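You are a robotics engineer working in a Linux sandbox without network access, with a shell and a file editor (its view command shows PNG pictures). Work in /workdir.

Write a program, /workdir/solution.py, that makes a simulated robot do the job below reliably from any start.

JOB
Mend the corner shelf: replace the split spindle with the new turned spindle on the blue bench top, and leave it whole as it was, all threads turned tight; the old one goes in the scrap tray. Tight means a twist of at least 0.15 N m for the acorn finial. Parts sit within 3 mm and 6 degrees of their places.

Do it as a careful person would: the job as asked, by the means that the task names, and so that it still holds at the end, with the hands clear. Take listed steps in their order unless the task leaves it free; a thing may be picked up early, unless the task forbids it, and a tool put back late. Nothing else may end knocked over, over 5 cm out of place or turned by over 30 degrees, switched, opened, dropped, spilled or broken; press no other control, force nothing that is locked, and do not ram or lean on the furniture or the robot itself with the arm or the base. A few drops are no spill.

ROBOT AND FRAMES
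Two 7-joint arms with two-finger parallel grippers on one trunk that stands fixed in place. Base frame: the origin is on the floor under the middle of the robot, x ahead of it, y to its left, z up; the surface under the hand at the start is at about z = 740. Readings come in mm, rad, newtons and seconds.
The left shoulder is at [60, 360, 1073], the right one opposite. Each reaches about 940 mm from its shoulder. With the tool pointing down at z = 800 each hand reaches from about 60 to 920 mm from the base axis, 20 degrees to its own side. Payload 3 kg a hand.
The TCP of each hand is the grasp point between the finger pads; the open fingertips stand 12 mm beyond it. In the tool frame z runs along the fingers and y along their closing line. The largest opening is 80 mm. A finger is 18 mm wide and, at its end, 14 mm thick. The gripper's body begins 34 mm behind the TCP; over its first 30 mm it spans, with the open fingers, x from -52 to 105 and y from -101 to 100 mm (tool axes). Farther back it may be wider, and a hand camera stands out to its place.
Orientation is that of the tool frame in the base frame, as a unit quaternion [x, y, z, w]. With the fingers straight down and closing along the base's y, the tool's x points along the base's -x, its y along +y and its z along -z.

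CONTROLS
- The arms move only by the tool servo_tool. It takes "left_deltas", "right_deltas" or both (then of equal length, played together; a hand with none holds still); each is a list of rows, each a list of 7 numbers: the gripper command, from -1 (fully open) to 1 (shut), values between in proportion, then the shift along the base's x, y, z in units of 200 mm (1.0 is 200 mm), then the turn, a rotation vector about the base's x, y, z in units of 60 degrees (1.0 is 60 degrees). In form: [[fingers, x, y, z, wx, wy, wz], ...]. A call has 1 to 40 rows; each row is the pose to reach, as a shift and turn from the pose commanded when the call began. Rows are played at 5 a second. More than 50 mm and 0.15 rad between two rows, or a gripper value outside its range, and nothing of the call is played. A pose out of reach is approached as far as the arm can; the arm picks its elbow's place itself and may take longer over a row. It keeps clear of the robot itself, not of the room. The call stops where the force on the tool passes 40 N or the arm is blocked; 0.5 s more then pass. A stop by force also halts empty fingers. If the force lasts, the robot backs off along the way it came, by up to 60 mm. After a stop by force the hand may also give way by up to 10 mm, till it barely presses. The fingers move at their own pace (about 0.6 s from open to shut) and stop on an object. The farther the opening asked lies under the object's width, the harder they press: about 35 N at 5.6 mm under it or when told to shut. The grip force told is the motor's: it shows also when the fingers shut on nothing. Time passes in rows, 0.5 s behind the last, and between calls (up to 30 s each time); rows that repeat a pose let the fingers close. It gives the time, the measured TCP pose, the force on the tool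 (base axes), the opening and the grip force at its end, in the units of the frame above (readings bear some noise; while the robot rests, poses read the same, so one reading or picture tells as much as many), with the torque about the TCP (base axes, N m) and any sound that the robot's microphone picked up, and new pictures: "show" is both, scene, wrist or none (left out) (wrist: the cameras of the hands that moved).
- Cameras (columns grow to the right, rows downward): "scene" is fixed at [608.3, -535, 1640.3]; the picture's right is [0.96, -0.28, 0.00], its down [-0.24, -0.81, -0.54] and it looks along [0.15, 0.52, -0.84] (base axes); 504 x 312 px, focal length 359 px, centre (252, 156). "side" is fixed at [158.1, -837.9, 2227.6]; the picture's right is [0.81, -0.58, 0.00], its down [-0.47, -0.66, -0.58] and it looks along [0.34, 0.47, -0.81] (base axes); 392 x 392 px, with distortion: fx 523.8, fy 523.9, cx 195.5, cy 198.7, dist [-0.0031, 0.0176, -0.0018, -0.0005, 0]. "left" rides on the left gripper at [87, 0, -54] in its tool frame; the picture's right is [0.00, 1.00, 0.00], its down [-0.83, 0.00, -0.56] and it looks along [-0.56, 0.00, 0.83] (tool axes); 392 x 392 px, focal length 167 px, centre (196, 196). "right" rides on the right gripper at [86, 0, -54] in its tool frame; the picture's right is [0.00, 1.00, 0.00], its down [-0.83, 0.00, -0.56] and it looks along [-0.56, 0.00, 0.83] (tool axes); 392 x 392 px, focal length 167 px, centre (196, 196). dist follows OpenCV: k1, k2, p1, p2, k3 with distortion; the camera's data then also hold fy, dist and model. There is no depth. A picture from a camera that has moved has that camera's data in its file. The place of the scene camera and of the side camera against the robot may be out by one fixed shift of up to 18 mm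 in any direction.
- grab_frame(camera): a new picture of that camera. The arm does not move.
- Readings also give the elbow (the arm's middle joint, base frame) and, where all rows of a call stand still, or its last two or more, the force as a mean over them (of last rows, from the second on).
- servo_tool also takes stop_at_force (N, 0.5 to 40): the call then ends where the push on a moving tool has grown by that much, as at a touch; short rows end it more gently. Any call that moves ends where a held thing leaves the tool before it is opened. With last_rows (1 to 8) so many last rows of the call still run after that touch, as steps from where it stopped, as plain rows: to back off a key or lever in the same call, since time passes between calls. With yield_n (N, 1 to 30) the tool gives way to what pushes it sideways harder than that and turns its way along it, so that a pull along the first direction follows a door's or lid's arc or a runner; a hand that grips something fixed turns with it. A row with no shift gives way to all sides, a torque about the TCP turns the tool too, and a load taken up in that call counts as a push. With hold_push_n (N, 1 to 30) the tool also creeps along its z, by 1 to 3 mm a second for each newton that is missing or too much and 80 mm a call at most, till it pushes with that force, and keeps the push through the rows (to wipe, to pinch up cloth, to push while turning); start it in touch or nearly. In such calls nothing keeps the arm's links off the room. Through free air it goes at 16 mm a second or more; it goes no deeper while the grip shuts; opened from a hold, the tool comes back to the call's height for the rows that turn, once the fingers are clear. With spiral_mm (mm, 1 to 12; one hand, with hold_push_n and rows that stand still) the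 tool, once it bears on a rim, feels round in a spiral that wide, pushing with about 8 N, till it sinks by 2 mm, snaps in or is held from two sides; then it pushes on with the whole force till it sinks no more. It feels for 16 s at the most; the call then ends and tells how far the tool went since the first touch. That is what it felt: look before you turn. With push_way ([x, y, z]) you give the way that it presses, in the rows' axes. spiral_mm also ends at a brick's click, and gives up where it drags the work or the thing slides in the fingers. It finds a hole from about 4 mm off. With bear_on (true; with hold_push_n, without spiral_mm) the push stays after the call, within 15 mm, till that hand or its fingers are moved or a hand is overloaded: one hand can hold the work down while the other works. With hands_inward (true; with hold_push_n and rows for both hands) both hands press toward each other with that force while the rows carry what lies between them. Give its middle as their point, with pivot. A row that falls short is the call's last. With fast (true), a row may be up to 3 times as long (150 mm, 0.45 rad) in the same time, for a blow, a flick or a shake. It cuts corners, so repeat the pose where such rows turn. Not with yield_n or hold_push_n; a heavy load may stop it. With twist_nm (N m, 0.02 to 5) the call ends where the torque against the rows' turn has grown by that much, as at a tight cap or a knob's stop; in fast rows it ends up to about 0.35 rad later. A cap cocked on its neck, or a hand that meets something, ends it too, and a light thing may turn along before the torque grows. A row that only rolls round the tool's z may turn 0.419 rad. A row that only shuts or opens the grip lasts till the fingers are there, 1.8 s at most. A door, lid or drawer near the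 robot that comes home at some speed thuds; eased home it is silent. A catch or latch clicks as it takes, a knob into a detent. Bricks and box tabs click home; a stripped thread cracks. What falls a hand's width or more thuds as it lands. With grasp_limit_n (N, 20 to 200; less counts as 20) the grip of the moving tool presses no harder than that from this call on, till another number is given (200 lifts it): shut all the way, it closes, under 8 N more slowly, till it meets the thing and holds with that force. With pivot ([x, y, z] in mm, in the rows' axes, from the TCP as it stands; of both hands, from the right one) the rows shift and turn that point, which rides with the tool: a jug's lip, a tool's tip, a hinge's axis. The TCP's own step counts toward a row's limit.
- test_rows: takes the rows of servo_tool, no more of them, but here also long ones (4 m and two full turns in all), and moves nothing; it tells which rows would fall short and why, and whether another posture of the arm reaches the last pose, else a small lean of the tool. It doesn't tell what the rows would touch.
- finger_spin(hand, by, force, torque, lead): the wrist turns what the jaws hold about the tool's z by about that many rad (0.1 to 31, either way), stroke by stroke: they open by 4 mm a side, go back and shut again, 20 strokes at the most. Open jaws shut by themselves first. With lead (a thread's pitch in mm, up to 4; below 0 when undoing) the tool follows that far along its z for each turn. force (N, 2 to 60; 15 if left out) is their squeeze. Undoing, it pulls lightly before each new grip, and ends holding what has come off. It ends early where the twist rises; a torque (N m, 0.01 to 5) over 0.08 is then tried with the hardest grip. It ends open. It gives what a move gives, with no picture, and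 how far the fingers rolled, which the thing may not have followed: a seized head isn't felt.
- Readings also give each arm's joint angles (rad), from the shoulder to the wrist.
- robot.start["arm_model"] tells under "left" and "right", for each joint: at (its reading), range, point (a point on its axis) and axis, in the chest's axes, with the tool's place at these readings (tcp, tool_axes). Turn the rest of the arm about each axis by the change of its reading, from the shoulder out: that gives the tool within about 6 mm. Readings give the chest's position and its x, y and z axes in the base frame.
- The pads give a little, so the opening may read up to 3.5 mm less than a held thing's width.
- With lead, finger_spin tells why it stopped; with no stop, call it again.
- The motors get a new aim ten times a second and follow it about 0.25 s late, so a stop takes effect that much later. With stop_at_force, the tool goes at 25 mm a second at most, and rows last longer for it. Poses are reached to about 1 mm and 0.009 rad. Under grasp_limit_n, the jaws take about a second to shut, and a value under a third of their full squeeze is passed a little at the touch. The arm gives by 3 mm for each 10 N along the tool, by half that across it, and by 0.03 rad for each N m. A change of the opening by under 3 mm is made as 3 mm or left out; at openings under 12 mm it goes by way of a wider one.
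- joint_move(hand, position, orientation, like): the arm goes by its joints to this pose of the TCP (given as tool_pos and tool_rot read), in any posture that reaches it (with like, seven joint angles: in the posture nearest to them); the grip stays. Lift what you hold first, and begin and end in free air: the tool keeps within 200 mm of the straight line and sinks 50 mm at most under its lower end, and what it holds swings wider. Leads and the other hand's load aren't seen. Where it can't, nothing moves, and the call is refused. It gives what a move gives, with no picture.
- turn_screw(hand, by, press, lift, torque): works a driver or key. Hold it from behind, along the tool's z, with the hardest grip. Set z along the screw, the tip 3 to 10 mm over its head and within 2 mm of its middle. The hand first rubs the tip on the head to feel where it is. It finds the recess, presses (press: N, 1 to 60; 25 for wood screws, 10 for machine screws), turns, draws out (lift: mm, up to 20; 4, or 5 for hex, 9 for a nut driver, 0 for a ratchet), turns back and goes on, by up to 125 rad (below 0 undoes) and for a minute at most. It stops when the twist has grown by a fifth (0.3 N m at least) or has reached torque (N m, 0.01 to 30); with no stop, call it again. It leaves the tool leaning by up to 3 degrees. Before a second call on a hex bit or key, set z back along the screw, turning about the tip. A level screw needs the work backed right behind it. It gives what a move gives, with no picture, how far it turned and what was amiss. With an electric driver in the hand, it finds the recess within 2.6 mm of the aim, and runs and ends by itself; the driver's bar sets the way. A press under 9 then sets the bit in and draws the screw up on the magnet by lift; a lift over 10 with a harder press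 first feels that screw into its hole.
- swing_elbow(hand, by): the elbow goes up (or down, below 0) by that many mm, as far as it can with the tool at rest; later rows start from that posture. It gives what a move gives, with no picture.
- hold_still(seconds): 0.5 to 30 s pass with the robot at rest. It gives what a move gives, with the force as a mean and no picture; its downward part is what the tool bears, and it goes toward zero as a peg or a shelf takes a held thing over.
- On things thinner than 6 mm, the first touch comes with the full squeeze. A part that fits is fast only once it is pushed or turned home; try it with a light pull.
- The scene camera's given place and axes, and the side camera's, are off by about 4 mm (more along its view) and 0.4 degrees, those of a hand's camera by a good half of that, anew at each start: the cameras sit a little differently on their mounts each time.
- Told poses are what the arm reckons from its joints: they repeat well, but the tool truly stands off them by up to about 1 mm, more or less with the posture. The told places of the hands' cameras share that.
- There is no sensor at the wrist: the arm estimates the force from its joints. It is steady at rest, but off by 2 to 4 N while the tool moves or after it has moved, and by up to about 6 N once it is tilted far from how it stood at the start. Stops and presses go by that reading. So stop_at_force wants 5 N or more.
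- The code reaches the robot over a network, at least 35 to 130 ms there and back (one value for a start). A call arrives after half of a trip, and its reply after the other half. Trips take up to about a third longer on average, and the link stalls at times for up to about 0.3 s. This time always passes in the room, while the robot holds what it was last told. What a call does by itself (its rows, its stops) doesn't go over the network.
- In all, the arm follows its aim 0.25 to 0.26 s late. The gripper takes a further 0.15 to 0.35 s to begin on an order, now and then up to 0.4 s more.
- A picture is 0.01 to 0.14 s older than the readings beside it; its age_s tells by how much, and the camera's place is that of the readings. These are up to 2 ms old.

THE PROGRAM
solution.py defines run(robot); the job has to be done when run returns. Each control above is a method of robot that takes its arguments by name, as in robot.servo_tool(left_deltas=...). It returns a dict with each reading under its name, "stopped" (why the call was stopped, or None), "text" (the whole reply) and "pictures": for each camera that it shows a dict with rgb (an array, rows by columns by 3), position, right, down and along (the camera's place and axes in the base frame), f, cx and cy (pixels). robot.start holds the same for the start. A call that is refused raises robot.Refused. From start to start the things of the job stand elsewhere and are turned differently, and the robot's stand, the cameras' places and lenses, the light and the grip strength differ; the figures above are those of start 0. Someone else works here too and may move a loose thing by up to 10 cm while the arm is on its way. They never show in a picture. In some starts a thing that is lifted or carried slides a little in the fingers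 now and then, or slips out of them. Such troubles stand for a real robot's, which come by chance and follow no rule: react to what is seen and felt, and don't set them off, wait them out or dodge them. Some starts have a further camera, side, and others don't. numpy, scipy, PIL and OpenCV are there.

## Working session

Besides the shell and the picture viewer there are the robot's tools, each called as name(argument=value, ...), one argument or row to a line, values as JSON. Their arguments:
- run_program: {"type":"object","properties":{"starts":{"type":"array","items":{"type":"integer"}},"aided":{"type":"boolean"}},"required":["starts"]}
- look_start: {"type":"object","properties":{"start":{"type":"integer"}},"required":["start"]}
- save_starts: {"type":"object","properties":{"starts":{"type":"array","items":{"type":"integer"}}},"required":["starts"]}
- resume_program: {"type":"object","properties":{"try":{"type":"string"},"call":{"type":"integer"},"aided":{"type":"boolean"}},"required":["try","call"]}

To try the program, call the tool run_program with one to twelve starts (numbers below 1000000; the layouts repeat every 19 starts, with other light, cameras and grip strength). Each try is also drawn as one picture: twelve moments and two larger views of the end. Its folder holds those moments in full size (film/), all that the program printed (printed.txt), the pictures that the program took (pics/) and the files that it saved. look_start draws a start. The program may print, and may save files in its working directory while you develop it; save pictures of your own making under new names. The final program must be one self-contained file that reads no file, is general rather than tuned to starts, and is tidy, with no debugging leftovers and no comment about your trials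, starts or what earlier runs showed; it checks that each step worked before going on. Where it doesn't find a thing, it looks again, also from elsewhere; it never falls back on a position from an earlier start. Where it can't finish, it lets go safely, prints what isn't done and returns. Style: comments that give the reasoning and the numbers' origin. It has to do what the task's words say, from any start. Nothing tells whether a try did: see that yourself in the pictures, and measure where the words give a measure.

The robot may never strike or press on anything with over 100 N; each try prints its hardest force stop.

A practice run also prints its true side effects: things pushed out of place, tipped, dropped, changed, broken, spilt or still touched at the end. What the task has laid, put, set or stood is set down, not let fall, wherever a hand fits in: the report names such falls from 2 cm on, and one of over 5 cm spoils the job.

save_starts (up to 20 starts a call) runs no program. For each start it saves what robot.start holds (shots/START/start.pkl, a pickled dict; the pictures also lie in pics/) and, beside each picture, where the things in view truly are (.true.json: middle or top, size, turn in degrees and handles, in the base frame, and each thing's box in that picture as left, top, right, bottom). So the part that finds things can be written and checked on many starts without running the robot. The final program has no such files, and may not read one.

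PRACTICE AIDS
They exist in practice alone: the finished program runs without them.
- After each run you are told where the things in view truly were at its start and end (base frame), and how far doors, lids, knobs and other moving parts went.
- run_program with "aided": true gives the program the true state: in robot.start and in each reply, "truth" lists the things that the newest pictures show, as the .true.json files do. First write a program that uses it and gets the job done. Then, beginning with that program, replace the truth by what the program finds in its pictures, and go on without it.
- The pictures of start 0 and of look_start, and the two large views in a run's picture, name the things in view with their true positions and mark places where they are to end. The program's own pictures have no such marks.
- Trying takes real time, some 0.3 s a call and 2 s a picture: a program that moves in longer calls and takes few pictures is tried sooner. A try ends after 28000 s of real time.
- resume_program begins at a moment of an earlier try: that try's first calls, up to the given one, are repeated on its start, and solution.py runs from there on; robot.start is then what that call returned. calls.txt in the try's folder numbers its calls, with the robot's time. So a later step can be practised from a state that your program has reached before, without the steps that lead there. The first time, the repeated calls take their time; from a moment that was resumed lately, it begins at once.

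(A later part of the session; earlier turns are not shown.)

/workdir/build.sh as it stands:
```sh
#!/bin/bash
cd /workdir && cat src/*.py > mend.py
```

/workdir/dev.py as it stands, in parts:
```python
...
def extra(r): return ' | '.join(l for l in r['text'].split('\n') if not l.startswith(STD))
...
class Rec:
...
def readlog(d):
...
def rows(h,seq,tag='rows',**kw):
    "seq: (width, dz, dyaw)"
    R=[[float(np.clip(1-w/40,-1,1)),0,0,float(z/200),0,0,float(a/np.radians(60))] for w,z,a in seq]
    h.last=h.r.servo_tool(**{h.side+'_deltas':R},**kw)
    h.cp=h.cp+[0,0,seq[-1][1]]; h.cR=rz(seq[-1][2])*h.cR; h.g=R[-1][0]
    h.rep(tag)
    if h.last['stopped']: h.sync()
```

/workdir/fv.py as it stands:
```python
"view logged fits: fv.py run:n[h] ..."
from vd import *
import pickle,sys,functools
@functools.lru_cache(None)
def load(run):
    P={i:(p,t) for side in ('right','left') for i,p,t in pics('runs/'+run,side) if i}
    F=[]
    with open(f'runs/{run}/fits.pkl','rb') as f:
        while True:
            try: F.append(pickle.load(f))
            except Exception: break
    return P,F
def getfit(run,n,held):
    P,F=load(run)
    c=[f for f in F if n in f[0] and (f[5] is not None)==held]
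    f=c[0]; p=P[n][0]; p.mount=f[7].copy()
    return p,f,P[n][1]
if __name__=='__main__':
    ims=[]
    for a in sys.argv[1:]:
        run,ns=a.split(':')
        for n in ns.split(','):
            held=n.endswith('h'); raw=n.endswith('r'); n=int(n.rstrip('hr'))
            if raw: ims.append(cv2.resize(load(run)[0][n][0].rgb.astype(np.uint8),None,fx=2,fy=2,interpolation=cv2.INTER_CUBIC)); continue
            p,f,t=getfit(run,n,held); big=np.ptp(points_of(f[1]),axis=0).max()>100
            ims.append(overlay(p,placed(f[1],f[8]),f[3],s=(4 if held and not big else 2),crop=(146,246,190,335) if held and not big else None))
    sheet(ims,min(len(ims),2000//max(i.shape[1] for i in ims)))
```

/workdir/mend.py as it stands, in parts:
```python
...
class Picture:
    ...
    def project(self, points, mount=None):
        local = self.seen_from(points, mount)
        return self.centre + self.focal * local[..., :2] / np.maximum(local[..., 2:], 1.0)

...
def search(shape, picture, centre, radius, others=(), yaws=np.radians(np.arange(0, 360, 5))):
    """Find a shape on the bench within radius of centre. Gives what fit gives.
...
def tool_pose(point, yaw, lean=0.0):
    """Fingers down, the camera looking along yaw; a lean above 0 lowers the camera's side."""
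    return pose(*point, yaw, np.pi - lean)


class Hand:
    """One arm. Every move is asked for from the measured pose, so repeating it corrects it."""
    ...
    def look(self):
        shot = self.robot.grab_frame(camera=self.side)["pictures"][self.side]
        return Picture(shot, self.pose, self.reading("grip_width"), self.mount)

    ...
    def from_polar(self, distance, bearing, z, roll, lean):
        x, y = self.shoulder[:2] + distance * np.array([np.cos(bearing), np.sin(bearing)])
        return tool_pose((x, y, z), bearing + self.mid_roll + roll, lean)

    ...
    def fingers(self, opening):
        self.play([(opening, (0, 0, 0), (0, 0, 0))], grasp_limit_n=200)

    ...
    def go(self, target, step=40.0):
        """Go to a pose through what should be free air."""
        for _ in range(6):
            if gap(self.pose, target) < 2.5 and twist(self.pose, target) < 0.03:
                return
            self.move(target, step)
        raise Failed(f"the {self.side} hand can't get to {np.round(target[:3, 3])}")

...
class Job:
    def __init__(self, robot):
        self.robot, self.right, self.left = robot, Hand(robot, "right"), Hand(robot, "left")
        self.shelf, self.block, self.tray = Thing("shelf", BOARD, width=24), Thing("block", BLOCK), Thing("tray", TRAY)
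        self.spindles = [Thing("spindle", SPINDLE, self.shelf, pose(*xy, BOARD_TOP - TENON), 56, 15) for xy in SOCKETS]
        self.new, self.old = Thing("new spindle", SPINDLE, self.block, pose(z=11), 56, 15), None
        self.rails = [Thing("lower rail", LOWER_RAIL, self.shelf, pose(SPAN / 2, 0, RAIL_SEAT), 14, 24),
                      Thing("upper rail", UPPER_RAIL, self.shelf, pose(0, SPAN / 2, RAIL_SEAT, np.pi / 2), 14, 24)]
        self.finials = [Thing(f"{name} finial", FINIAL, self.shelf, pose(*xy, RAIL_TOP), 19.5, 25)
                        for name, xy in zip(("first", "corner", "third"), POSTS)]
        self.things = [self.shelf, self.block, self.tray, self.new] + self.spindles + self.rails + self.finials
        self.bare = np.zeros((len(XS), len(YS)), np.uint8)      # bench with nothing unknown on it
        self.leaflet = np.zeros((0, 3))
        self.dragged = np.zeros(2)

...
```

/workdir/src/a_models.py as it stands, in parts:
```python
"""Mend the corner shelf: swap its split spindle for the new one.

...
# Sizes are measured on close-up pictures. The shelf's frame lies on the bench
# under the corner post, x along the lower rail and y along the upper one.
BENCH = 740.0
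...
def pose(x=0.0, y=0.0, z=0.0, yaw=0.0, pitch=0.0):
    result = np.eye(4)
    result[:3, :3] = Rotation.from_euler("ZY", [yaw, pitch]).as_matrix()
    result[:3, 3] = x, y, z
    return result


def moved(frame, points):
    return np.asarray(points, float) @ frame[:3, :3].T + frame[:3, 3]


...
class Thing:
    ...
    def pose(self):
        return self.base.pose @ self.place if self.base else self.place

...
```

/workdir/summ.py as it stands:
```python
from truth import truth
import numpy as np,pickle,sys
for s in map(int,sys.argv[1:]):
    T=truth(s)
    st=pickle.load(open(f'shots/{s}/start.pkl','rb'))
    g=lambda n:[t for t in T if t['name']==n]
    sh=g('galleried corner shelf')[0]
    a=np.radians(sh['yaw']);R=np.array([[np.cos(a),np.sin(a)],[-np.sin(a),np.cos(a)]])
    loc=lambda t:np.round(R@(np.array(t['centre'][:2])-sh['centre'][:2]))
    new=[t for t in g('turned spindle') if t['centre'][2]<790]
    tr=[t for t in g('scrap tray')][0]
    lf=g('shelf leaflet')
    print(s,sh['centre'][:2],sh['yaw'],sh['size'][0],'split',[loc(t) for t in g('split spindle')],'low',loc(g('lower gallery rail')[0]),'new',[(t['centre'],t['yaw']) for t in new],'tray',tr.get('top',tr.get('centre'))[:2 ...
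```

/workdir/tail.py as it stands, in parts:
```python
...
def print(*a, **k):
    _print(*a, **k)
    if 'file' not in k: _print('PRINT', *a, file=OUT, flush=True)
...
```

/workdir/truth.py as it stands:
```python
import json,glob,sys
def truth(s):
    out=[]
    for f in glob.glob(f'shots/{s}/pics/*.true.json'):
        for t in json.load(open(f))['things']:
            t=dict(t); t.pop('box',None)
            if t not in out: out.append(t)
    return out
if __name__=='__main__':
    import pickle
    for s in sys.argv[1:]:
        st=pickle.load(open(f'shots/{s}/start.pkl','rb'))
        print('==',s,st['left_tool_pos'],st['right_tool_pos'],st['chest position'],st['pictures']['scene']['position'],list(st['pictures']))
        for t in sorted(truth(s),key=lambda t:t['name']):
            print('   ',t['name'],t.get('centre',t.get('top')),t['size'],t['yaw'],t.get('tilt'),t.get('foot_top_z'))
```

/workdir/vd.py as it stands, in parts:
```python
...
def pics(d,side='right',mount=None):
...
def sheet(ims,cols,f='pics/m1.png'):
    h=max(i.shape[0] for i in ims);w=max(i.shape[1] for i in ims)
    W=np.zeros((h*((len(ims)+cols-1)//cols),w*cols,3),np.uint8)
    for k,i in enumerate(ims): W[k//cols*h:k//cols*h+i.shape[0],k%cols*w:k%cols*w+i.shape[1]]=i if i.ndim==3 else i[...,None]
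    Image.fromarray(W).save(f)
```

View /workdir/start0/pics/000_scene.png

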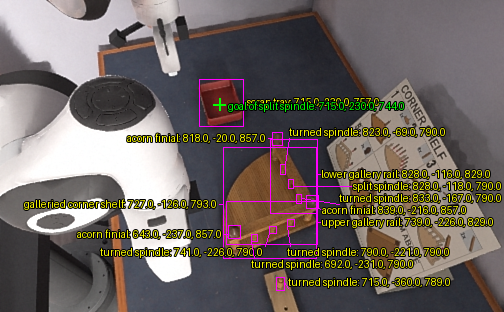

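```bash
cd /workdir; python summ.py $(seq 0 18) | sed 's/array//g; s/\.0//g' | cut -c1-200; sed -n 370,381p runs/017_start55/out.txt | cut -c1-420
```

```text
0 [727, -126] 96 238 split [([  -3., -101.])] low [  -1. -101.] new [([715, -360, 789], -90)] tray [715, 230] -90 [] 4 set()
1 [561, -96] 111 238 split [([  -2., -101.])] low [  -0. -102.] new [([615, -360, 789], -90)] tray [615, 230] -90 [] 4 set()
2 [675, -81] -176 238 split [([  -3., -101.])] low [  -1. -101.] new [([615, -260, 789], -90)] tray [620, 154] -20 [] 4 set()
3 [466, 11] 163 238 split [([  -3., -101.])] low [  -2. -101.] new [([615, -260, 789], -90)] tray [615, 330] -90 [] 4 set()
4 [654, -129] 105 238 split [([  -2., -102.])] low [  -1. -101.] new [([665, -310, 789], -90)] tray [665, 280] -90 [] 4 set()
5 [618, -115] 162 238 split [([  -3., -102.])] low [  -1. -101.] new [([615, -360, 789], -90)] tray [615, 230] -90 [([888, -193], -89)] 4 set()
6 [632, -158] -176 238 split [([  -2., -101.])] low [  -0. -101.] new [([615, -310, 789], -90)] tray [630, 94] -151 [] 4 set()
7 [471, 4] 104 238 split [([  -3., -101.])] low [  -0. -101.] new [([615, -260, 789], -90)] tray [761, 138] -93 [] 4 set()
8 [499, -57] 142 238 split [([  -2., -101.])] low [  -1. -101.] new [([615, -310, 789], -90)] tray [615, 280] -90 [([925, -129], -94)] 4 set()
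9 [564, -148] 112 238 split [([  -1., -102.])] low [   1. -102.] new [([615, -360, 789], -90)] tray [615, 230] -90 [([883, -99], -104)] 4 set()
10 [506, -24] -147 238 split [([  -2., -101.])] low [  -0. -101.] new [([665, -310, 789], -90)] tray [809, 50] 36 [] 4 set()
11 [571, -192] 125 238 split [([  -2., -101.])] low [  -1. -101.] new [([615, -410, 789], -90)] tray [615, 180] -90 [([870, -75], -88)] 4 set()
12 [494, -142] 127 238 split [([  -1., -102.])] low [  -0. -101.] new [([615, -360, 789], -90)] tray [615, 230] -90 [] 4 set()
13 [510, -259] 158 238 split [([  -3., -102.])] low [  -1. -102.] new [([615, -460, 789], -90)] tray [615, 130] -90 [] 4 set()
14 [639, 49] 134 238 split [([  -2., -102.])] low [  -0. -101.] new [([615, -260, 789], -90)] tray [615, 330] -90 [] 4 set()
15 [709, -65] 69 238 split [([  -3., -101.])] low [  -1. -101.] new [([665, -310, 789], -90)] tray [665, 280] -90 [] 4 set()
16 [467, -102] 98 238 split [([  -1., -101.])] low [  -0. -101.] new [([615, -260, 789], -90)] tray [562, 165] 99 [([888, 16], -89)] 4 set()
17 [443, -137] 87 238 split [([  -3., -101.])] low [  -1. -101.] new [([615, -360, 789], -90)] tray [648, 118] 83 [] 4 set()
18 [572, -107] 107 238 split [([  -2., -102.])] low [   0. -102.] new [([715, -360, 789], -90)] tray [715, 230] -90 [] 4 set()
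  fit@252 held rail 0.77 [-6.7  -0.72 13.68] err (array([ 0.84, -0.69, -0.22]), 'tilt', 1.9, 2) 
  fit@252 held rail 0.62 [-2.92 -0.68 13.87] err (array([-2.92, -0.52, -0.29]), 'tilt', 2.1, 2) 
  fit@252 held rail 0.78 [-6.69 -0.71 13.79] err (array([ 0.83, -0.67, -0.34]), 'tilt', 2.0, 2) 
  fit@252 held rail 0.62 [-2.91 -0.68 13.87] err (array([-2.93, -0.52, -0.29]), 'tilt', 2.1, 2) 
  fit@252 held rail 0.62 [-2.88 -0.66 14.05] err (array([-2.95, -0.49, -0.47]), 'tilt', 2.2, 2) 
   .253 520s r 2 [469.1, -223.9, 865.3] q7 0.45 F [-0.2, 0.0, -1.4] w 23.8 42.4  
   .254 521s r 2 [469.1, -224.0, 865.0] q7 0.443 F [0.3, 1.1, -1.4] w 23.8 42.1  
   .255 522s r 2 [468.3, -223.2, 864.6] q7 0.445 F [0.3, 0.4, -1.0] w 23.8 41.7  
   .256 525s r 14 [468.1, -223.0, 842.1] q7 0.546 F [-1.1, -0.5, -1.2] w 23.8 42.5 {'stop_at_force': 6} stopped in row 11 (right hand): the force on the tool changed by as much as was asked; the commanded pose now lies on the row's line, as far along as 
   .257 526s r 5 [469.0, -223.0, 838.5] q7 0.55 F [-0.5, 0.0, 1.5] w 23.8 41.9 {'stop_at_force': 6} stopped in row 4 (right hand): the force on the tool changed by as much as was asked; the commanded pose now lies on the row's line, as far along as t
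   .258 528s r 4 [468.4, -223.2, 838.3] q7 0.55 F [-0.4, -0.4, 1.5] w 23.8 41.9 {'stop_at_force': 6} stopped in row 2 (right hand): the force on the tool changed by as much as was asked; the commanded pose now lies on the row's line, as far along as t
   .259 537s r 20 [464.8, -220.4, 833.2] q7 0.562 F [-0.1, -0.4, 0.0] w 23.8 42.3 {'hold_push_n': 8, 'spiral_mm': 3} the right tool went since the first touch: [-3.6, 2.6, -5.0] | stops so far: 1, the hardest at 40 N | stopped in row 20 (right hand): the force on the
```

```bash
cd /workdir; for s in 40 44 54 55 52 53; do echo == $s; grep "inhand" runs/017_start$s/out.txt | sed 's/  inhand@//; s/gallery //; s/acorn //; s/  */ /g; s/tilt /t/' | awk '{printf "%s; ", $0} END {print ""}' | sed 's/finial/F/g; s/upper rail/U/g; s/lower rail/L/g; s/split spindle/S/g; s/turned spindle/N/g' | cut -c1-1500; done
```

```text
== 40
63 F [0.2 0.2 1.4] t0; 67 F [ 1. -0.1 1.1] t0; 91 F [-0.5 -0.3 0.4] t0; 95 F [0.2 0.3 1.2] t1; 119 F [-0.3 -0.1 -0.3] t1; 122 F [ 0. -0.3 0.1] t1; 135 U [-3.9 -0.4 4.9] t0; 138 U [-5.1 0.3 4.3] t0; 150 L [-4.7 -0.4 4.7] t0; 153 L [-4.2 0.3 4.5] t0; 169 S [-0.4 -0.1 17.8] t0; 173 S [ 0.4 0.3 17.5] t35; 175 S [ 0.1 0.1 18. ] t0; 177 S [ 0.2 0.5 17.6] t35; 179 S [-0.3 -0.3 17.8] t35; 182 S [ 5.4 -0.2 16.5] t61; 195 N [-0.1 0.1 18.3] t0; 198 N [-0.1 0.4 18.4] t0; 200 N [ 0.1 0.3 18.7] t0; 217 L [-4.8 -0.5 4.9] t0; 220 L [-4.2 -0. 5. ] t0; 238 U [-3.7 -0.2 4.8] t0; 241 U [-3.6 0.1 5.6] t0; 269 F [-1.1 0.3 0.5] t0; 273 F [-0.6 -0.4 1.4] t0; 299 F [-1.1 0.3 -0.5] t0; 302 F [-1.2 0.4 -0.1] t1; 304 F [-0.9 0.2 -0.2] t1; 331 F [-0.6 0. 0.6] t0; 335 F [-1.3 -0.1 0.6] t0; 337 F [-1.3 0. -0.1] t0; 
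== 44
44 F [ 0.5 -0.3 -0.1] t0; 48 F [ 0. -0.1 0.7] t1; 72 F [ 0.1 -0.4 1.2] t0; 76 F [0.1 0. 0.9] t1; 100 F [-0.4 0.6 1.6] t0; 103 F [-0.5 0.5 1.2] t0; 116 U [-4.8 0.6 4.7] t0; 119 U [-4.3 0.4 4.1] t0; 133 L [-8.5 -0.1 5. ] t0; 136 L [-9.1 -0.3 4.8] t0; 152 S [-1. 0.1 17.6] t1; 155 S [-1.2 0.1 17.7] t35; 157 S [-1.3 -0.4 17.9] t35; 159 S [-0.9 0.1 18.4] t35; 162 S [ 4.4 0.2 16.5] t62; 178 N [ 0.5 0.3 17.8] t0; 181 N [ 1.3 -0.1 17.8] t0; 183 N [ 0.8 -0.3 17.8] t1; 198 L [-3.7 -0.5 4.9] t0; 201 L [-3.4 0.3 4.9] t0; 217 U [-3.5 0.2 6.1] t0; 220 U [-3.7 0.6 5.7] t1; 239 F [ 2.3 0.1 -0.8] t2; 242 F [ 1.9 -0.3 -0.9] t2; 269 F [ 0.9 -0.1 0.7] t0; 273 F [0.2 0.2 0.3] t0; 275 F [ 0.2 -0.2 0.1] t0; 302 F [ 1.7 0.1 -1.4] t0; 305 F [ 1.2 -0.9 -0.6] t0; 307 F [ 1.3 0.1 -1.1] t0; 
== 54
49 F [-0.2 -0.7 0.4] t0; 53 F [-0.7 -0.3 0.7] t1; 77 F [ 0. -0.2 1.2] t0; 81 F [ 0.6 -0.5 1.7] t1; 105 F [-0.4 -0. 0.4] t0; 108 F [ 0.3 0.3 -0.1] t1; 120 U [-3.7 0.2 5.4] t0; 123 U [-3.6 0.1 5.2] t0; 137 L [-7.8 0.1 5.4] t1; 140 L [-8.6 -0.3 6. ] t0; 156 S [ 0. 0.6 17.2] t0; 159 S [-0.9 -0.2 17.6] t35; 161 S [-0.5 -0.3 17. ] t35; 164 S [ 4.8 -0.2 17.1] t62; 181 N [ 0.5 -0.3 17.6] t0; 184 N [ 0. 0.8 17.2] t0; 186 N [ 0.6 -0.7 18.1] t1; 204 L [-7.2 0.8 5.4] t1; 207 L [-7.8 0.1 5.3] t1; 225 U [-9.4 -0.8 5.1] t0; 228 U [-8.8 0.1 4.8] t0; 248 F [-1.2 0. 0. ] t1; 251 F [-1.5 -0.2 0.6] t1; 278 F [-0.8 -0.1 -0.2] t0; 281 F [-0.2 0.1 -0.3] t0; 283 F [-0.5 -0. 0.3] t0; 309 F [-0.9 0.2 0.7] t0; 312 F [-1.3 -0.1 0.7] t0; 314 F [-0.9 -0.5 0.3] t1; 
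== 55
60 F [ 0.3 -0.5 -0.1] t0; 64 F [ 0.2 -0.6 -0.1] t1; 88 F [-0.4 -0.1 0.5] t0; 92 F [0.6 0.4 0.4] t0; 114 F [-1.4 -0.4 0.4] t1; 117 F [-0.4 0.1 0.4] t2; 131 U [-3.6 0.2 4.4] t0; 134 U [-3.4 -0.3 4.1] t0; 148 L [-8.7 0.4 5.2] t0; 151 L [-8.6 0.1 5.1] t0; 153 L [-8.4 -0.1 4.7] t0; 168 S [-0.4 0.1 18.4] t0; 171 S [-1.1 -0.1 18.5] t35; 173 S [ 0. 0.1 18.6] t0; 175 S [-1.4 0.1 18.4] t35; 177 S [-0.2 -0.3 18.5] t35; 180 S [ 4. -0.1 16.7] t63; 196 N [-0.5 -0.3 17.3] t0; 199 N [-0.3 -0.5 17.4] t1; 201 N [-0.5 0.4 17.4] t1; 226 L [-8.5 0.3 4.3] t0; 229 L [-7.9 0.3 4.4] t0; 247 U [-4.4 0.6 5. ] t0; 250 U [-4.4 0.7 4. ] t3; 252 U [-3.9 -0.1 4.5] t2; 273 F [-0.3 -0.3 -0.3] t0; 277 F [-0.4 -0.3 -0.4] t0; 279 F [-0.6 -0.5 -0.4] t0; 306 F [-1.4 0. 0.8] t1; 309 F [-2.4 -0.3 -0.1] t1; 311 F [-1.2 0.5 0.3] t1; 338 F [-1.3 0.1 0.1] t0; 341 F [-1.2 -0.2 0.4] t1; 343 F [-1.1 -0.1 0.5] t0; 
== 52
68 F [-0.1 0.6 0.8] t0; 72 F [ 0.4 -0.5 0.8] t0; 94 F [0.3 0.1 1.8] t0; 98 F [-0. -0.1 0.8] t0; 122 F [-0.7 -0.3 0.6] t0; 125 F [-0.3 -0.8 -0.1] t1; 139 U [-4.7 -0.8 5.2] t0; 142 U [-5.2 -1. 5.1] t0; 156 L [-4.1 -0. 5.1] t0; 159 L [-4.7 -0.1 5.2] t0; 175 S [-1.4 -0.7 18.7] t0; 196 S [-0.7 0.1 18.4] t0; 
== 53
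65 F [ 0.3 -0.6 0.6] t0; 69 F [-0.2 0.3 0.5] t0; 93 F [-0.7 0. 0.7] t0; 97 F [-0.6 0.9 1.1] t0; 120 F [ 0.3 -0.5 0.2] t1; 123 F [0. 0.4 0.3] t1; 135 U [-5.9 0.1 4.3] t0; 138 U [-5.3 -0.4 4.9] t0; 152 L [-8.9 0.1 4.9] t0; 155 L [-8.6 0.2 4.9] t1; 170 S [ 0.5 -0.3 17.6] t0; 173 S [ 0.9 -0.6 17.7] t35; 175 S [ 0.8 -0.9 17.6] t35; 178 S [ 5.7 -0.8 16.4] t62; 
```

```bash
cd /workdir; cat vd.py; for r in 015_start0 017_start42 017_start45 017_start62; do echo == $r; L=$(grep -n "left the tool" runs/$r/out.txt | head -1 | cut -d: -f1); sed -n "$((L-5)),$((L))p" runs/$r/out.txt | grep "^   \." | cut -c1-260; python - <<E
from fv import *
print(list(load('$r')[0])[-7:])
E
done
```

```text
from mend import *
import mend
from dev import readlog
from dims import shelf_from
from PIL import Image
np.set_printoptions(precision=2,suppress=True,linewidth=200)
def pics(d,side='right',mount=None):
    "list of (call index, Picture, truth)"
    out=[]; mount=np.zeros(6) if mount is None else mount
    for i,(n,k,v) in enumerate(readlog(d)):
        if side+'_tool_pos' in v: last=v
        if side in (v.get('pictures') or {}):
            T=np.eye(4); T[:3,:3]=Rotation.from_quat(last[side+'_tool_rot']).as_matrix(); T[:3,3]=last[side+'_tool_pos']
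            out.append((i,Picture(v['pictures'][side],T,last[side+'_grip_width'],mount),v.get('truth')))
    return out
def true_shelf(T):
    o,a,R=shelf_from(T); return pose(*o,740,a)
def whole(fin=(0,1,2),rails=(0,1),sp=range(6)):
    s=list(mend.BOARD)
    for i in sp: s+=placed(mend.SPINDLE,pose(*SOCKETS[i],12))
    if 0 in rails: s+=placed(mend.LOWER_RAIL,pose(SPAN/2,0,80))
    if 1 in rails: s+=placed(mend.UPPER_RAIL,pose(0,SPAN/2,80,np.pi/2))
    for i in fin: s+=placed(mend.FINIAL,pose(*POSTS[i],98))
    return s
def diff(A,B):
    c=[65,65,0]; return np.r_[(moved(A,c)-moved(B,c))[:2],np.degrees(wrapped(yaw_of(A)-yaw_of(B)))]
def overlay(p,pieces,others=(),s=3,reach=2.5,crop=None):
    im=cv2.resize(p.rgb.astype(np.uint8),None,fx=s,fy=s,interpolation=cv2.INTER_CUBIC)
    hid=cv2.resize(p.hidden.astype(np.uint8),None,fx=s,fy=s); im[hid>0]=im[hid>0]*0.7+[40,0,40]
    P,N,F,D=p.edges(pieces,list(others),reach)
    for a,b,d in zip(p.project(P),F,D):
        e=np.linalg.norm(a-b); col=(255,0,255) if not d else (0,255,0) if e<0.5 else (255,255,0) if e<1.2 else (255,0,0)
        a=(a+.5)*s; b=a+((b+.5)*s-a)*3
        cv2.line(im,tuple(a.astype(int)),tuple((b if d else a).astype(int)),col,1)
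    if crop: im=im[crop[2]*s:crop[3]*s,crop[0]*s:crop[1]*s]
    return im
def sheet(ims,cols,f='pics/m1.png'):
    h=max(i.shape[0] for i in ims);w=max(i.shape[1] for i in ims)
    W=np.zeros((h*((len(ims)+cols-1)//cols),w*cols,3),np.uint8)
    for k,i in enumerate(ims): W[k//cols*h:k//cols*h+i.shape[0],k%cols*w:k%cols*w+i.shape[1]]=i if i.ndim==3 else i[...,None]
    Image.fromarray(W).save(f)
== 015_start0
   .160 377s r 2 [741.2, -122.2, 871.6] q7 1.916 F [0.6, -1.6, -1.6] w 23.8 34.5  
   .161 379s r 11 [647.2, -253.1, 872.0] q7 1.581 F [0.1, -0.5, -0.6] w 0.0 27.3  stopped in row 5 (right hand): the held thing left the tool; the commanded pose is now the measured one
[187, 190, 192, 198, 202, 205, 207]
== 017_start42
   .128 334s r 10 [751.1, -112.6, 833.8] q7 -1.272 F [-0.3, 1.6, -0.1] w 45.9 0.0 {'stop_at_force': 6} 
   .129 336s r 2 [750.9, -112.3, 834.0] q7 -1.281 F [0.6, 1.7, 0.2] w 45.9 0.1  
   .130 336s r 2 [750.5, -112.4, 834.3] q7 -1.271 F [1.2, 0.9, -1.0] w 45.9 0.0  
   .131 338s r 1 [750.4, -112.4, 834.3] q7 -1.267 F [2.0, 0.0, -0.6] w 23.8 28.5 {'grasp_limit_n': 200} 
   .132 340s r 8 [750.8, -111.9, 866.2] q7 -1.274 F [1.3, -0.7, -1.0] w 0.0 22.0  stopped in row 8 (right hand): the held thing left the tool; the commanded pose is now the measured one
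[120, 127, 136, 138, 140, 142, 144]
== 017_start45
   .114 308s r 10 [489.1, -96.0, 833.4] q7 0.51 F [-0.9, 1.3, 0.5] w 47.2 0.1 {'stop_at_force': 6} 
   .115 309s r 2 [487.9, -96.2, 834.7] q7 0.501 F [-1.0, 1.0, -0.3] w 47.2 0.1  
   .116 310s r 2 [487.0, -96.7, 833.4] q7 0.496 F [-0.7, 1.4, -0.2] w 47.2 0.0  
   .117 311s r 2 [487.8, -96.1, 833.5] q7 0.511 F [-0.5, -0.4, -0.4] w 47.2 0.2  
   .118 312s r 1 [487.8, -96.2, 834.0] q7 0.51 F [-1.4, 0.6, 1.5] w 23.8 33.0 {'grasp_limit_n': 200} 
   .119 314s r 8 [487.5, -96.1, 863.7] q7 0.456 F [-0.9, 1.9, 0.7] w 0.0 24.3  stopped in row 7 (right hand): the held thing left the tool; the commanded pose is now the measured one
[106, 113, 123, 125, 127, 129, 131]
== 017_start62
   .88 218s r 2 [713.5, -51.9, 907.4] q7 -3.168 F [-0.2, 0.5, 0.0] w 24.9 28.4  
   .89 223s r 22 [527.3, -138.7, 908.1] q7 -0.414 F [0.7, -0.1, -0.5] w 0.0 21.1  heard: thud | stopped in row 22 (right hand): the held thing left the tool; the commanded pose is now the measured one
[72, 87, 93, 96, 100, 104, 108]
```

```bash
cd /workdir; python - <<E
from fv import *
P=load('015_start0')[0]; ks=[k for k in P if k>161]; print(ks)
ims=[P[k][0].rgb.astype(np.uint8) for k in ks[:5]]
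print([ (t['name'],t['centre'],t['yaw'],t.get('tilt')) for t in P[ks[0]][1] if 'rail' in t['name'] or 'spindle' in t['name']])
P=load('017_start62')[0]; ims+=[P[k][0].rgb.astype(np.uint8) for k in (93,96,100,104,108)]
sheet(ims,5)
E
```

```text
[168, 172, 175, 177, 183, 187, 190, 192, 198, 202, 205, 207]
[('turned spindle', [746.0, -179.0, 790.0], 96.0, 0), ('turned spindle', [715.0, -360.0, 789.0], -90.0, 0), ('turned spindle', [737.0, -80.0, 790.0], 96.0, 0), ('turned spindle', [701.0, -232.0, 790.0], 97.0, 0), ('turned spindle', [653.0, -237.0, 790.0], 95.0, 0), ('turned spindle', [603.0, -242.0, 790.0], 95.0, 0), ('lower gallery rail', [723.0, -209.0, 772.0], 108.0, 90), ('upper gallery rail', [597.0, 50.0, 749.0], -180.0, 0), ('split spindle', [741.0, -130.0, 790.0], 96.0, 0)]
```

View /workdir/pics/m1.png

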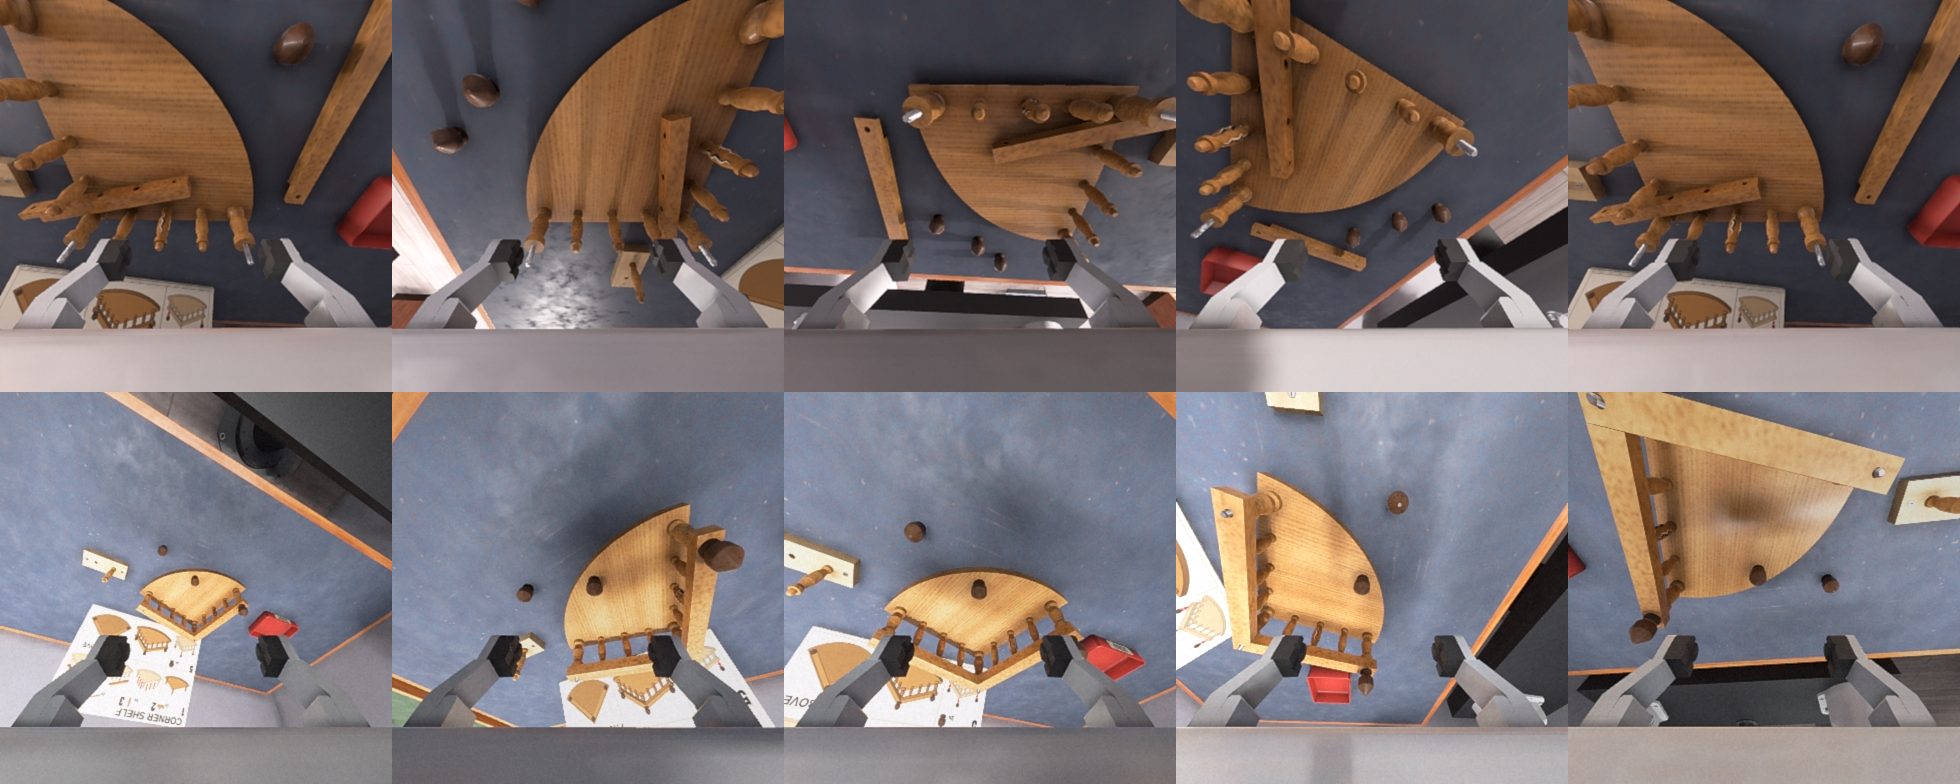

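```bash
cd /workdir; ls runs/017_start62 | tr '\n' ' '; echo; sed -n 352,369p runs/017_start55/out.txt | cut -c1-170; python - <<E
from fv import *
L=readlog('runs/017_start55')
for i in range(250,265):
    n,k,v=L[i]
    if 'right_tool_rot' in v:
        R=Rotation.from_quat(v['right_tool_rot']).as_matrix(); print(i,np.degrees(R[2,:2]),v['right_wrist_torque'],v['right_ft_force'])
    else: print(i,[(t['name'][:8],t['centre'],t['yaw'],t['tilt']) for t in v['truth'] if 'rail' in t['name'] or 'gall' in t['name']])
from dev import extra
print(extra(L[259][2]))
E
```

```text
calls.txt film film.png fits.pkl log.pkl out.txt pics printed.txt solution.py state1.pkl state2.pkl state3.pkl state4.pkl state_drop.pkl 
  fit@250 held rail 0.52 [-10.58  -0.23  14.24] err (array([ 4.21, -1.06, -1.43]), 'tilt', 3.5, 3) 
  fit@250 held rail 0.55 [-9.29 -0.23 14.14] err (array([ 2.93, -1.01, -1.26]), 'tilt', 3.4, 3) 
  fit@250 held rail 0.55 [-9.28 -0.22 14.28] err (array([ 2.92, -1.01, -1.4 ]), 'tilt', 3.5, 3) 
  fit@250 held rail 0.66 [-6.27 -0.3  13.89] err (array([-0.1 , -0.98, -0.87]), 'tilt', 3.3, 3) 
  fit@250 held rail 0.66 [-6.22 -0.25 14.14] err (array([-0.14, -0.92, -1.12]), 'tilt', 3.4, 3) 
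  fit@250 held rail 0.62 [-3.71 -0.23 14.02] err (array([-2.65, -0.82, -0.88]), 'tilt', 3.4, 3) 
  fit@250 held rail 0.62 [-3.67 -0.21 14.17] err (array([-2.67, -0.8 , -1.02]), 'tilt', 3.5, 3) 
  fit@250 held rail 0.61 [-2.25 -0.24 14.05] err (array([-4.1 , -0.78, -0.84]), 'tilt', 3.4, 3) 
  fit@250 held rail 0.62 [-3.67 -0.2  14.17] err (array([-2.68, -0.79, -1.02]), 'tilt', 3.5, 3) 
   .251 518s r 2 [468.3, -223.8, 863.6] q7 0.431 F [1.0, 0.1, -1.2] w 23.8 42.3  
  inhand@252 upper gallery rail [-3.9 -0.1  4.5] tilt 2
  fit@252  shelf 0.95 [ 573.77 -228.03  740.     87.88] err [ 0.37 -0.3   0.04] 
  fit@252 held rail 0.71 [-7.01 -0.56 11.62] err (array([ 1.  , -0.54,  1.78]), 'tilt', 0.6, 2) 
  fit@252 held rail 0.54 [-9.99 -0.7  13.78] err (array([ 4.13, -0.78, -0.43]), 'tilt', 2.0, 2) 
  fit@252 held rail 0.55 [-9.99 -0.7  13.81] err (array([ 4.14, -0.78, -0.46]), 'tilt', 2.1, 2) 
  fit@252 held rail 0.78 [-6.71 -0.74 13.66] err (array([ 0.85, -0.7 , -0.2 ]), 'tilt', 1.9, 2) 
  fit@252 held rail 0.54 [-9.93 -0.68 14.05] err (array([ 4.1 , -0.75, -0.69]), 'tilt', 2.2, 2) 
  fit@252 held rail 0.77 [-6.71 -0.74 13.65] err (array([ 0.85, -0.7 , -0.2 ]), 'tilt', 1.9, 2) 
250 [('gallerie', [476.0, -123.0, 793.0], 88.0, 0), ('lower ga', [577.0, -128.0, 829.0], 88.0, 0), ('upper ga', [472.0, -224.0, 865.0], 178.0, 3)]
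251 [1.83 0.08] [0.04, 0.26, 0.0] [1.0, 0.1, -1.2]
252 [('gallerie', [476.0, -123.0, 793.0], 88.0, 0), ('lower ga', [577.0, -128.0, 829.0], 88.0, 0), ('upper ga', [472.0, -224.0, 859.0], 178.0, 2)]
253 [ 1.37 -0.26] [0.08, 0.09, -0.02] [-0.2, 0.0, -1.4]
254 [ 1.37 -0.25] [-0.01, 0.12, 0.02] [0.3, 1.1, -1.4]
255 [ 1.37 -0.25] [0.09, 0.08, 0.06] [0.3, 0.4, -1.0]
256 [ 0.69 -0.13] [0.03, -0.05, 0.08] [-1.1, -0.5, -1.2]
257 [0.81 0.21] [0.03, -0.01, 0.05] [-0.5, 0.0, 1.5]
258 [0.81 0.21] [0.1, -0.02, 0.12] [-0.4, -0.4, 1.5]
259 [ 2.29 -0.16] [0.04, 0.01, 0.18] [-0.1, -0.4, 0.0]
260 [ 2.29 -0.16] [0.04, -0.01, 0.17] [-0.3, -0.4, 0.3]
261 [ 2.29 -0.16] [0.04, 0.0, 0.18] [-0.3, -0.5, 0.3]
262 [ 2.29 -0.16] [0.01, 0.03, 0.02] [-0.1, 0.4, -0.1]
263 [ 0.04 -0.23] [-0.03, 0.05, 0.05] [-0.8, 0.3, -0.7]
264 [('gallerie', [473.0, -120.0, 793.0], 87.0, 0), ('lower ga', [575.0, -125.0, 829.0], 87.0, 0), ('upper ga', [469.0, -221.0, 829.0], 177.0, 0)]
the right tool went since the first touch: [-3.6, 2.6, -5.0] | stops so far: 1, the hardest at 40 N | stopped in row 20 (right hand): the force on the tool passed its limit at 40 N (the readings are from after the stop); the commanded pose is now the measured one
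```

```bash
cd /workdir; grep -l "other arm" runs/*/out.txt runs/*/printed.txt 2>/dev/null | tr '\n' ' '; for f in $(grep -l "other arm" runs/*/out.txt); do grep -m1 "other arm" $f | cut -c1-300; done; grep -m1 " l " runs/01[2-5]*/out.txt | cut -c1-100; python - <<'E'
import pickle,numpy as np
for s in range(19):
    st=pickle.load(open(f'shots/{s}/start.pkl','rb')); print(s,np.round(st['left_tool_pos']),np.round(st['right_tool_pos']),np.round(st['pictures']['scene']['position']),end=' | ')
E
```

```text
runs/006_start17/printed.txt runs/015_start0/out.txt:   .1 2s l 6 [464.5, 230.3, 1139.3] q7 -0.003 F [-0.2, -1.3, 0.5] w 79.9 0.1
runs/015_start1/out.txt:   .1 1s l 4 [464.2, 229.9, 1140.0] q7 -0.016 F [0.8, 0.9, -0.5] w 79.9 0.1 
runs/015_start5/out.txt:   .1 2s l 6 [465.0, 230.3, 1140.3] q7 -0.033 F [1.4, 2.1, 2.5] w 80.0 0.1  
0 [ 595.  125. 1071.] [ 541. -290. 1105.] [ 608. -535. 1640.] | 1 [ 529.  199. 1089.] [ 496. -296. 1126.] [ 154. -538. 1417.] | 2 [ 564.  256. 1048.] [ 518. -182. 1116.] [ 480. -530. 1502.] | 3 [ 493.  304. 1116.] [ 405.  -65. 1074.] [ 224. -511. 1486.] | 4 [ 510.  104. 1079.] [ 453. -289. 1025.] [ 424. -540. 1499.] | 5 [ 637.  253. 1124.] [ 513. -216. 1029.] [ 793. -593. 1533.] | 6 [ 645.  126. 1093.] [ 504. -223. 1043.] [ 270. -663. 1377.] | 7 [ 475.  245. 1090.] [ 603. -287. 1037.] [ 971.  359. 1554.] | 8 [ 491.  261. 1109.] [ 604. -213. 1049.] [ 403. -763. 1242.] | 9 [ 566.  110. 1032.] [ 422. -302. 1112.] [ 504. -682. 1441.] | 10 [ 476.  293. 1040.] [ 500. -188. 1070.] [ 193. -911. 1712.] | 11 [ 625.  174. 1071.] [ 498. -307. 1040.] [ 819.  402. 1553.] | 12 [ 548.  145. 1023.] [ 474. -303. 1127.] [ 318. -655. 1414.] | 13 [ 483.   41. 1030.] [ 483. -478. 1124.] [   4. -725. 1236.] | 14 [ 438.  325. 1118.] [ 551. -134. 1021.] [ 827.  517. 1595.]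 | 15 [ 588.  201. 1077.] [ 462. -234. 1092.] [ 443. -543. 1501.] | 16 [ 576.  128. 1077.] [ 497. -274. 1070.] [-109. -760. 1534.] | 17 [ 335.   34. 1120.] [ 550. -415. 1049.] [ 918.   86. 1600.] | 18 [ 504.  138. 1074.] [ 484. -241. 1060.] [ 444. -680. 1442.] | 
```

```bash
cd /workdir; ./build.sh; (cat mend.py; cat <<'E'
import sys, re, pickle
sys.path.insert(0,'/workdir')
from dev import Rec, extra
def run(robot):
    robot=Rec(robot); R,L=Hand(robot,'right'),Hand(robot,'left')
    out=open('out.txt','w')
    # photographs of the right gripper
    R.fingers(40)
    L.go(tool_pose((560,60,1060),-np.pi/2,0.9))
    for yaw in (0,np.pi/2,np.pi*0.99):
        R.go(tool_pose((560,-190,980),yaw)); L.look()
    R.go(tool_pose((560,-190,1060),np.pi/2,0.8)); L.look()
    L.go(tool_pose((380,340,1200),0)); print(L.reply['left_elbow'])
    def test(path):
        now=R.pose; rows=[]
        for p in path:
            rows.append([0,*((p-now)[:3,3]/200).tolist(),*(Rotation.from_matrix((p@inv(now))[:3,:3]).as_rotvec()/np.radians(60)).tolist()])
        return robot.test_rows(right_deltas=rows)
    res=[]
    for dist in (450,550,650,750):
        R.go(R.from_polar(dist,-0.1,1000,0,0))
        for lean,z in ((-0.785,757),(-0.785,1000),(0.44,760),(0.785,810),(0.785,1000)):
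            for way in (1,-1):
                base=0.8 if lean>0 or dist<700 else 1.6
                path=[R.from_polar(dist,-0.1,z,base*k/4,lean*k/4) for k in range(1,5)]+[R.from_polar(dist,-0.1,z,r,lean) for r in np.arange(base,way*3.1,way*0.2)]
                try: t=extra(test(path))
                except robot.Refused as e: t=str(e)
                print(dist,lean,z,way,base,t,file=out,flush=True)
E
) > solution.py; python -c "import solution"
```

```text
(no output)
```

run_program(
  starts=[13],
  aided=true,
)

```text
start 13: the program ran to its end; ended at 35 s after 55 calls; force stops 0; side effects: none; picture: runs/018_start13/film.png
truly, at the start (base frame, mm): galleried corner shelf middle [510.0, -259.0, 793.0], turned 158.0 degrees; turned spindle middle [596.0, -185.0, 790.0], turned 158.0 degrees; turned spindle middle [615.0, -460.0, 789.0], turned -90.0 degrees; turned spindle middle [505.0, -147.0, 790.0], turned 158.0 degrees; turned spindle middle [623.0, -249.0, 790.0], turned 158.0 degrees; turned spindle middle [604.0, -295.0, 790.0], turned 158.0 degrees; turned spindle middle [586.0, -340.0, 790.0], turned 158.0 degrees; lower gallery rail middle [549.0, -165.0, 829.0], turned 158.0 degrees; upper gallery rail middle [604.0, -297.0, 829.0], turned -112.0 degrees; acorn finial middle [642.0, -204.0, 857.0], turned 158.0 degrees; acorn finial middle [460.0, -129.0, 857.0], turned 158.0 degrees; acorn finial middle [567.0, -386.0, 857.0], turned 158.0 degrees; split spindle middle [551.0, -166.0, 790.0], turned 158.0 degrees; scrap tray top [615.0, 130.0, 744.0], turned -90.0 degrees; scrap tray middle [615.0, 130.0, 757.0], turned -90.0 degrees
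truly, at the end (base frame, mm): galleried corner shelf middle [510.0, -259.0, 793.0], turned 158.0 degrees; turned spindle middle [596.0, -185.0, 790.0], turned 158.0 degrees; turned spindle middle [615.0, -460.0, 789.0], turned -90.0 degrees; turned spindle middle [505.0, -147.0, 790.0], turned 158.0 degrees; turned spindle middle [623.0, -249.0, 790.0], turned 158.0 degrees; turned spindle middle [604.0, -295.0, 790.0], turned 158.0 degrees; turned spindle middle [586.0, -340.0, 790.0], turned 158.0 degrees; lower gallery rail middle [549.0, -165.0, 829.0], turned 158.0 degrees; upper gallery rail middle [604.0, -297.0, 829.0], turned -112.0 degrees; acorn finial middle [642.0, -204.0, 857.0], turned 158.0 degrees; acorn finial middle [460.0, -129.0, 857.0], turned 158.0 degrees; acorn finial middle [567.0, -386.0, 857.0], turned 158.0 degrees; split spindle middle [551.0, -166.0, 790.0], turned 158.0 degrees; scrap tray top [615.0, 130.0, 744.0], turned -90.0 degrees; shelf leaflet middle [873.0, -259.0, 873.0], turned -91.0 degrees
[-97.0, 324.2, 1356.9]
```

```bash
cd /workdir; head -2 runs/018_start13/out.txt | cut -c1-600; python - <<'E'
import re
for l in open('runs/018_start13/out.txt'):
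    d,lean,z,way,base=map(float,l.split()[:5]); m=re.search(r'row (\d+): ([^;(]*)',l)
    print(int(d),lean,int(z),(round(base+way*0.2*(int(m[1])-5),1) if int(m[1])>4 else 'start',m[2].replace('at its end','').replace('the arm ','')) if m else None,end=' | ' if way>0 else '\n')
from vd import *
P=pics('runs/018_start13','left')[1:]
L=readlog('runs/018_start13'); ims=[]
for i,p,t in P:
    v=[v for n,k,v in L[:i] if 'right_tool_pos' in v][-1]
    T=pose(*v['right_tool_pos']);T[:3,:3]=Rotation.from_quat(v['right_tool_rot']).as_matrix()
    im=cv2.resize(p.rgb.astype(np.uint8),None,fx=3,fy=3,interpolation=cv2.INTER_CUBIC)
    inner,outer=20,42
    for lo,hi in [[(-11, inner, -34), (11, outer, 12)], [(-11, -outer, -34), (11, -inner, 12)],[(-33, -102, -200), (33, 102, -34)], [(-55, -45, -200), (0, 45, -40)],[(0, -22, -100), (106, 22, -32)]]:
        C=np.array(list(itertools.product(*zip(lo,hi))));px=(p.project(moved(T,C))+.5)*3
        for a,b in itertools.combinations(range(8),2):
            if (C[a]!=C[b]).sum()==1: cv2.line(im,tuple(px[a].astype(int)),tuple(px[b].astype(int)),(0,255,0),1)
    ims.append(im[:800,250:950])
sheet(ims[:3],3)
E
```

```text
450 -0.785 757 1 0.8 every row is in reach
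450 -0.785 757 -1 0.8 every row is in reach
450 -0.785 757 None | 450 -0.785 757 None
450 -0.785 1000 None | 450 -0.785 1000 None
450 0.44 760 None | 450 0.44 760 None
450 0.785 810 None | 450 0.785 810 (-2.2, 'joint 5, 6  ')
450 0.785 1000 None | 450 0.785 1000 None
550 -0.785 757 None | 550 -0.785 757 None
550 -0.785 1000 None | 550 -0.785 1000 None
550 0.44 760 None | 550 0.44 760 None
550 0.785 810 None | 550 0.785 810 (-2.0, 'joint 5, 6  ')
550 0.785 1000 None | 550 0.785 1000 (-1.8, 'joint 5, 6  ')
650 -0.785 757 None | 650 -0.785 757 (-0.4, 'is stretched')
650 -0.785 1000 None | 650 -0.785 1000 (-0.4, 'is stretched')
650 0.44 760 None | 650 0.44 760 None
650 0.785 810 (2.0, 'is stretched') | 650 0.785 810 None
650 0.785 1000 (2.0, 'is stretched') | 650 0.785 1000 None
750 -0.785 757 None | 750 -0.785 757 (0.4, 'is stretched')
750 -0.785 1000 None | 750 -0.785 1000 (0.4, 'is stretched')
750 0.44 760 (1.4, 'is stretched') | 750 0.44 760 (-3.0, 'joint 7  ')
750 0.785 810 (1.2, 'is stretched') | 750 0.785 810 (-2.8, 'is stretched')
750 0.785 1000 (1.2, 'is stretched') | 750 0.785 1000 (-2.8, 'is stretched')
```

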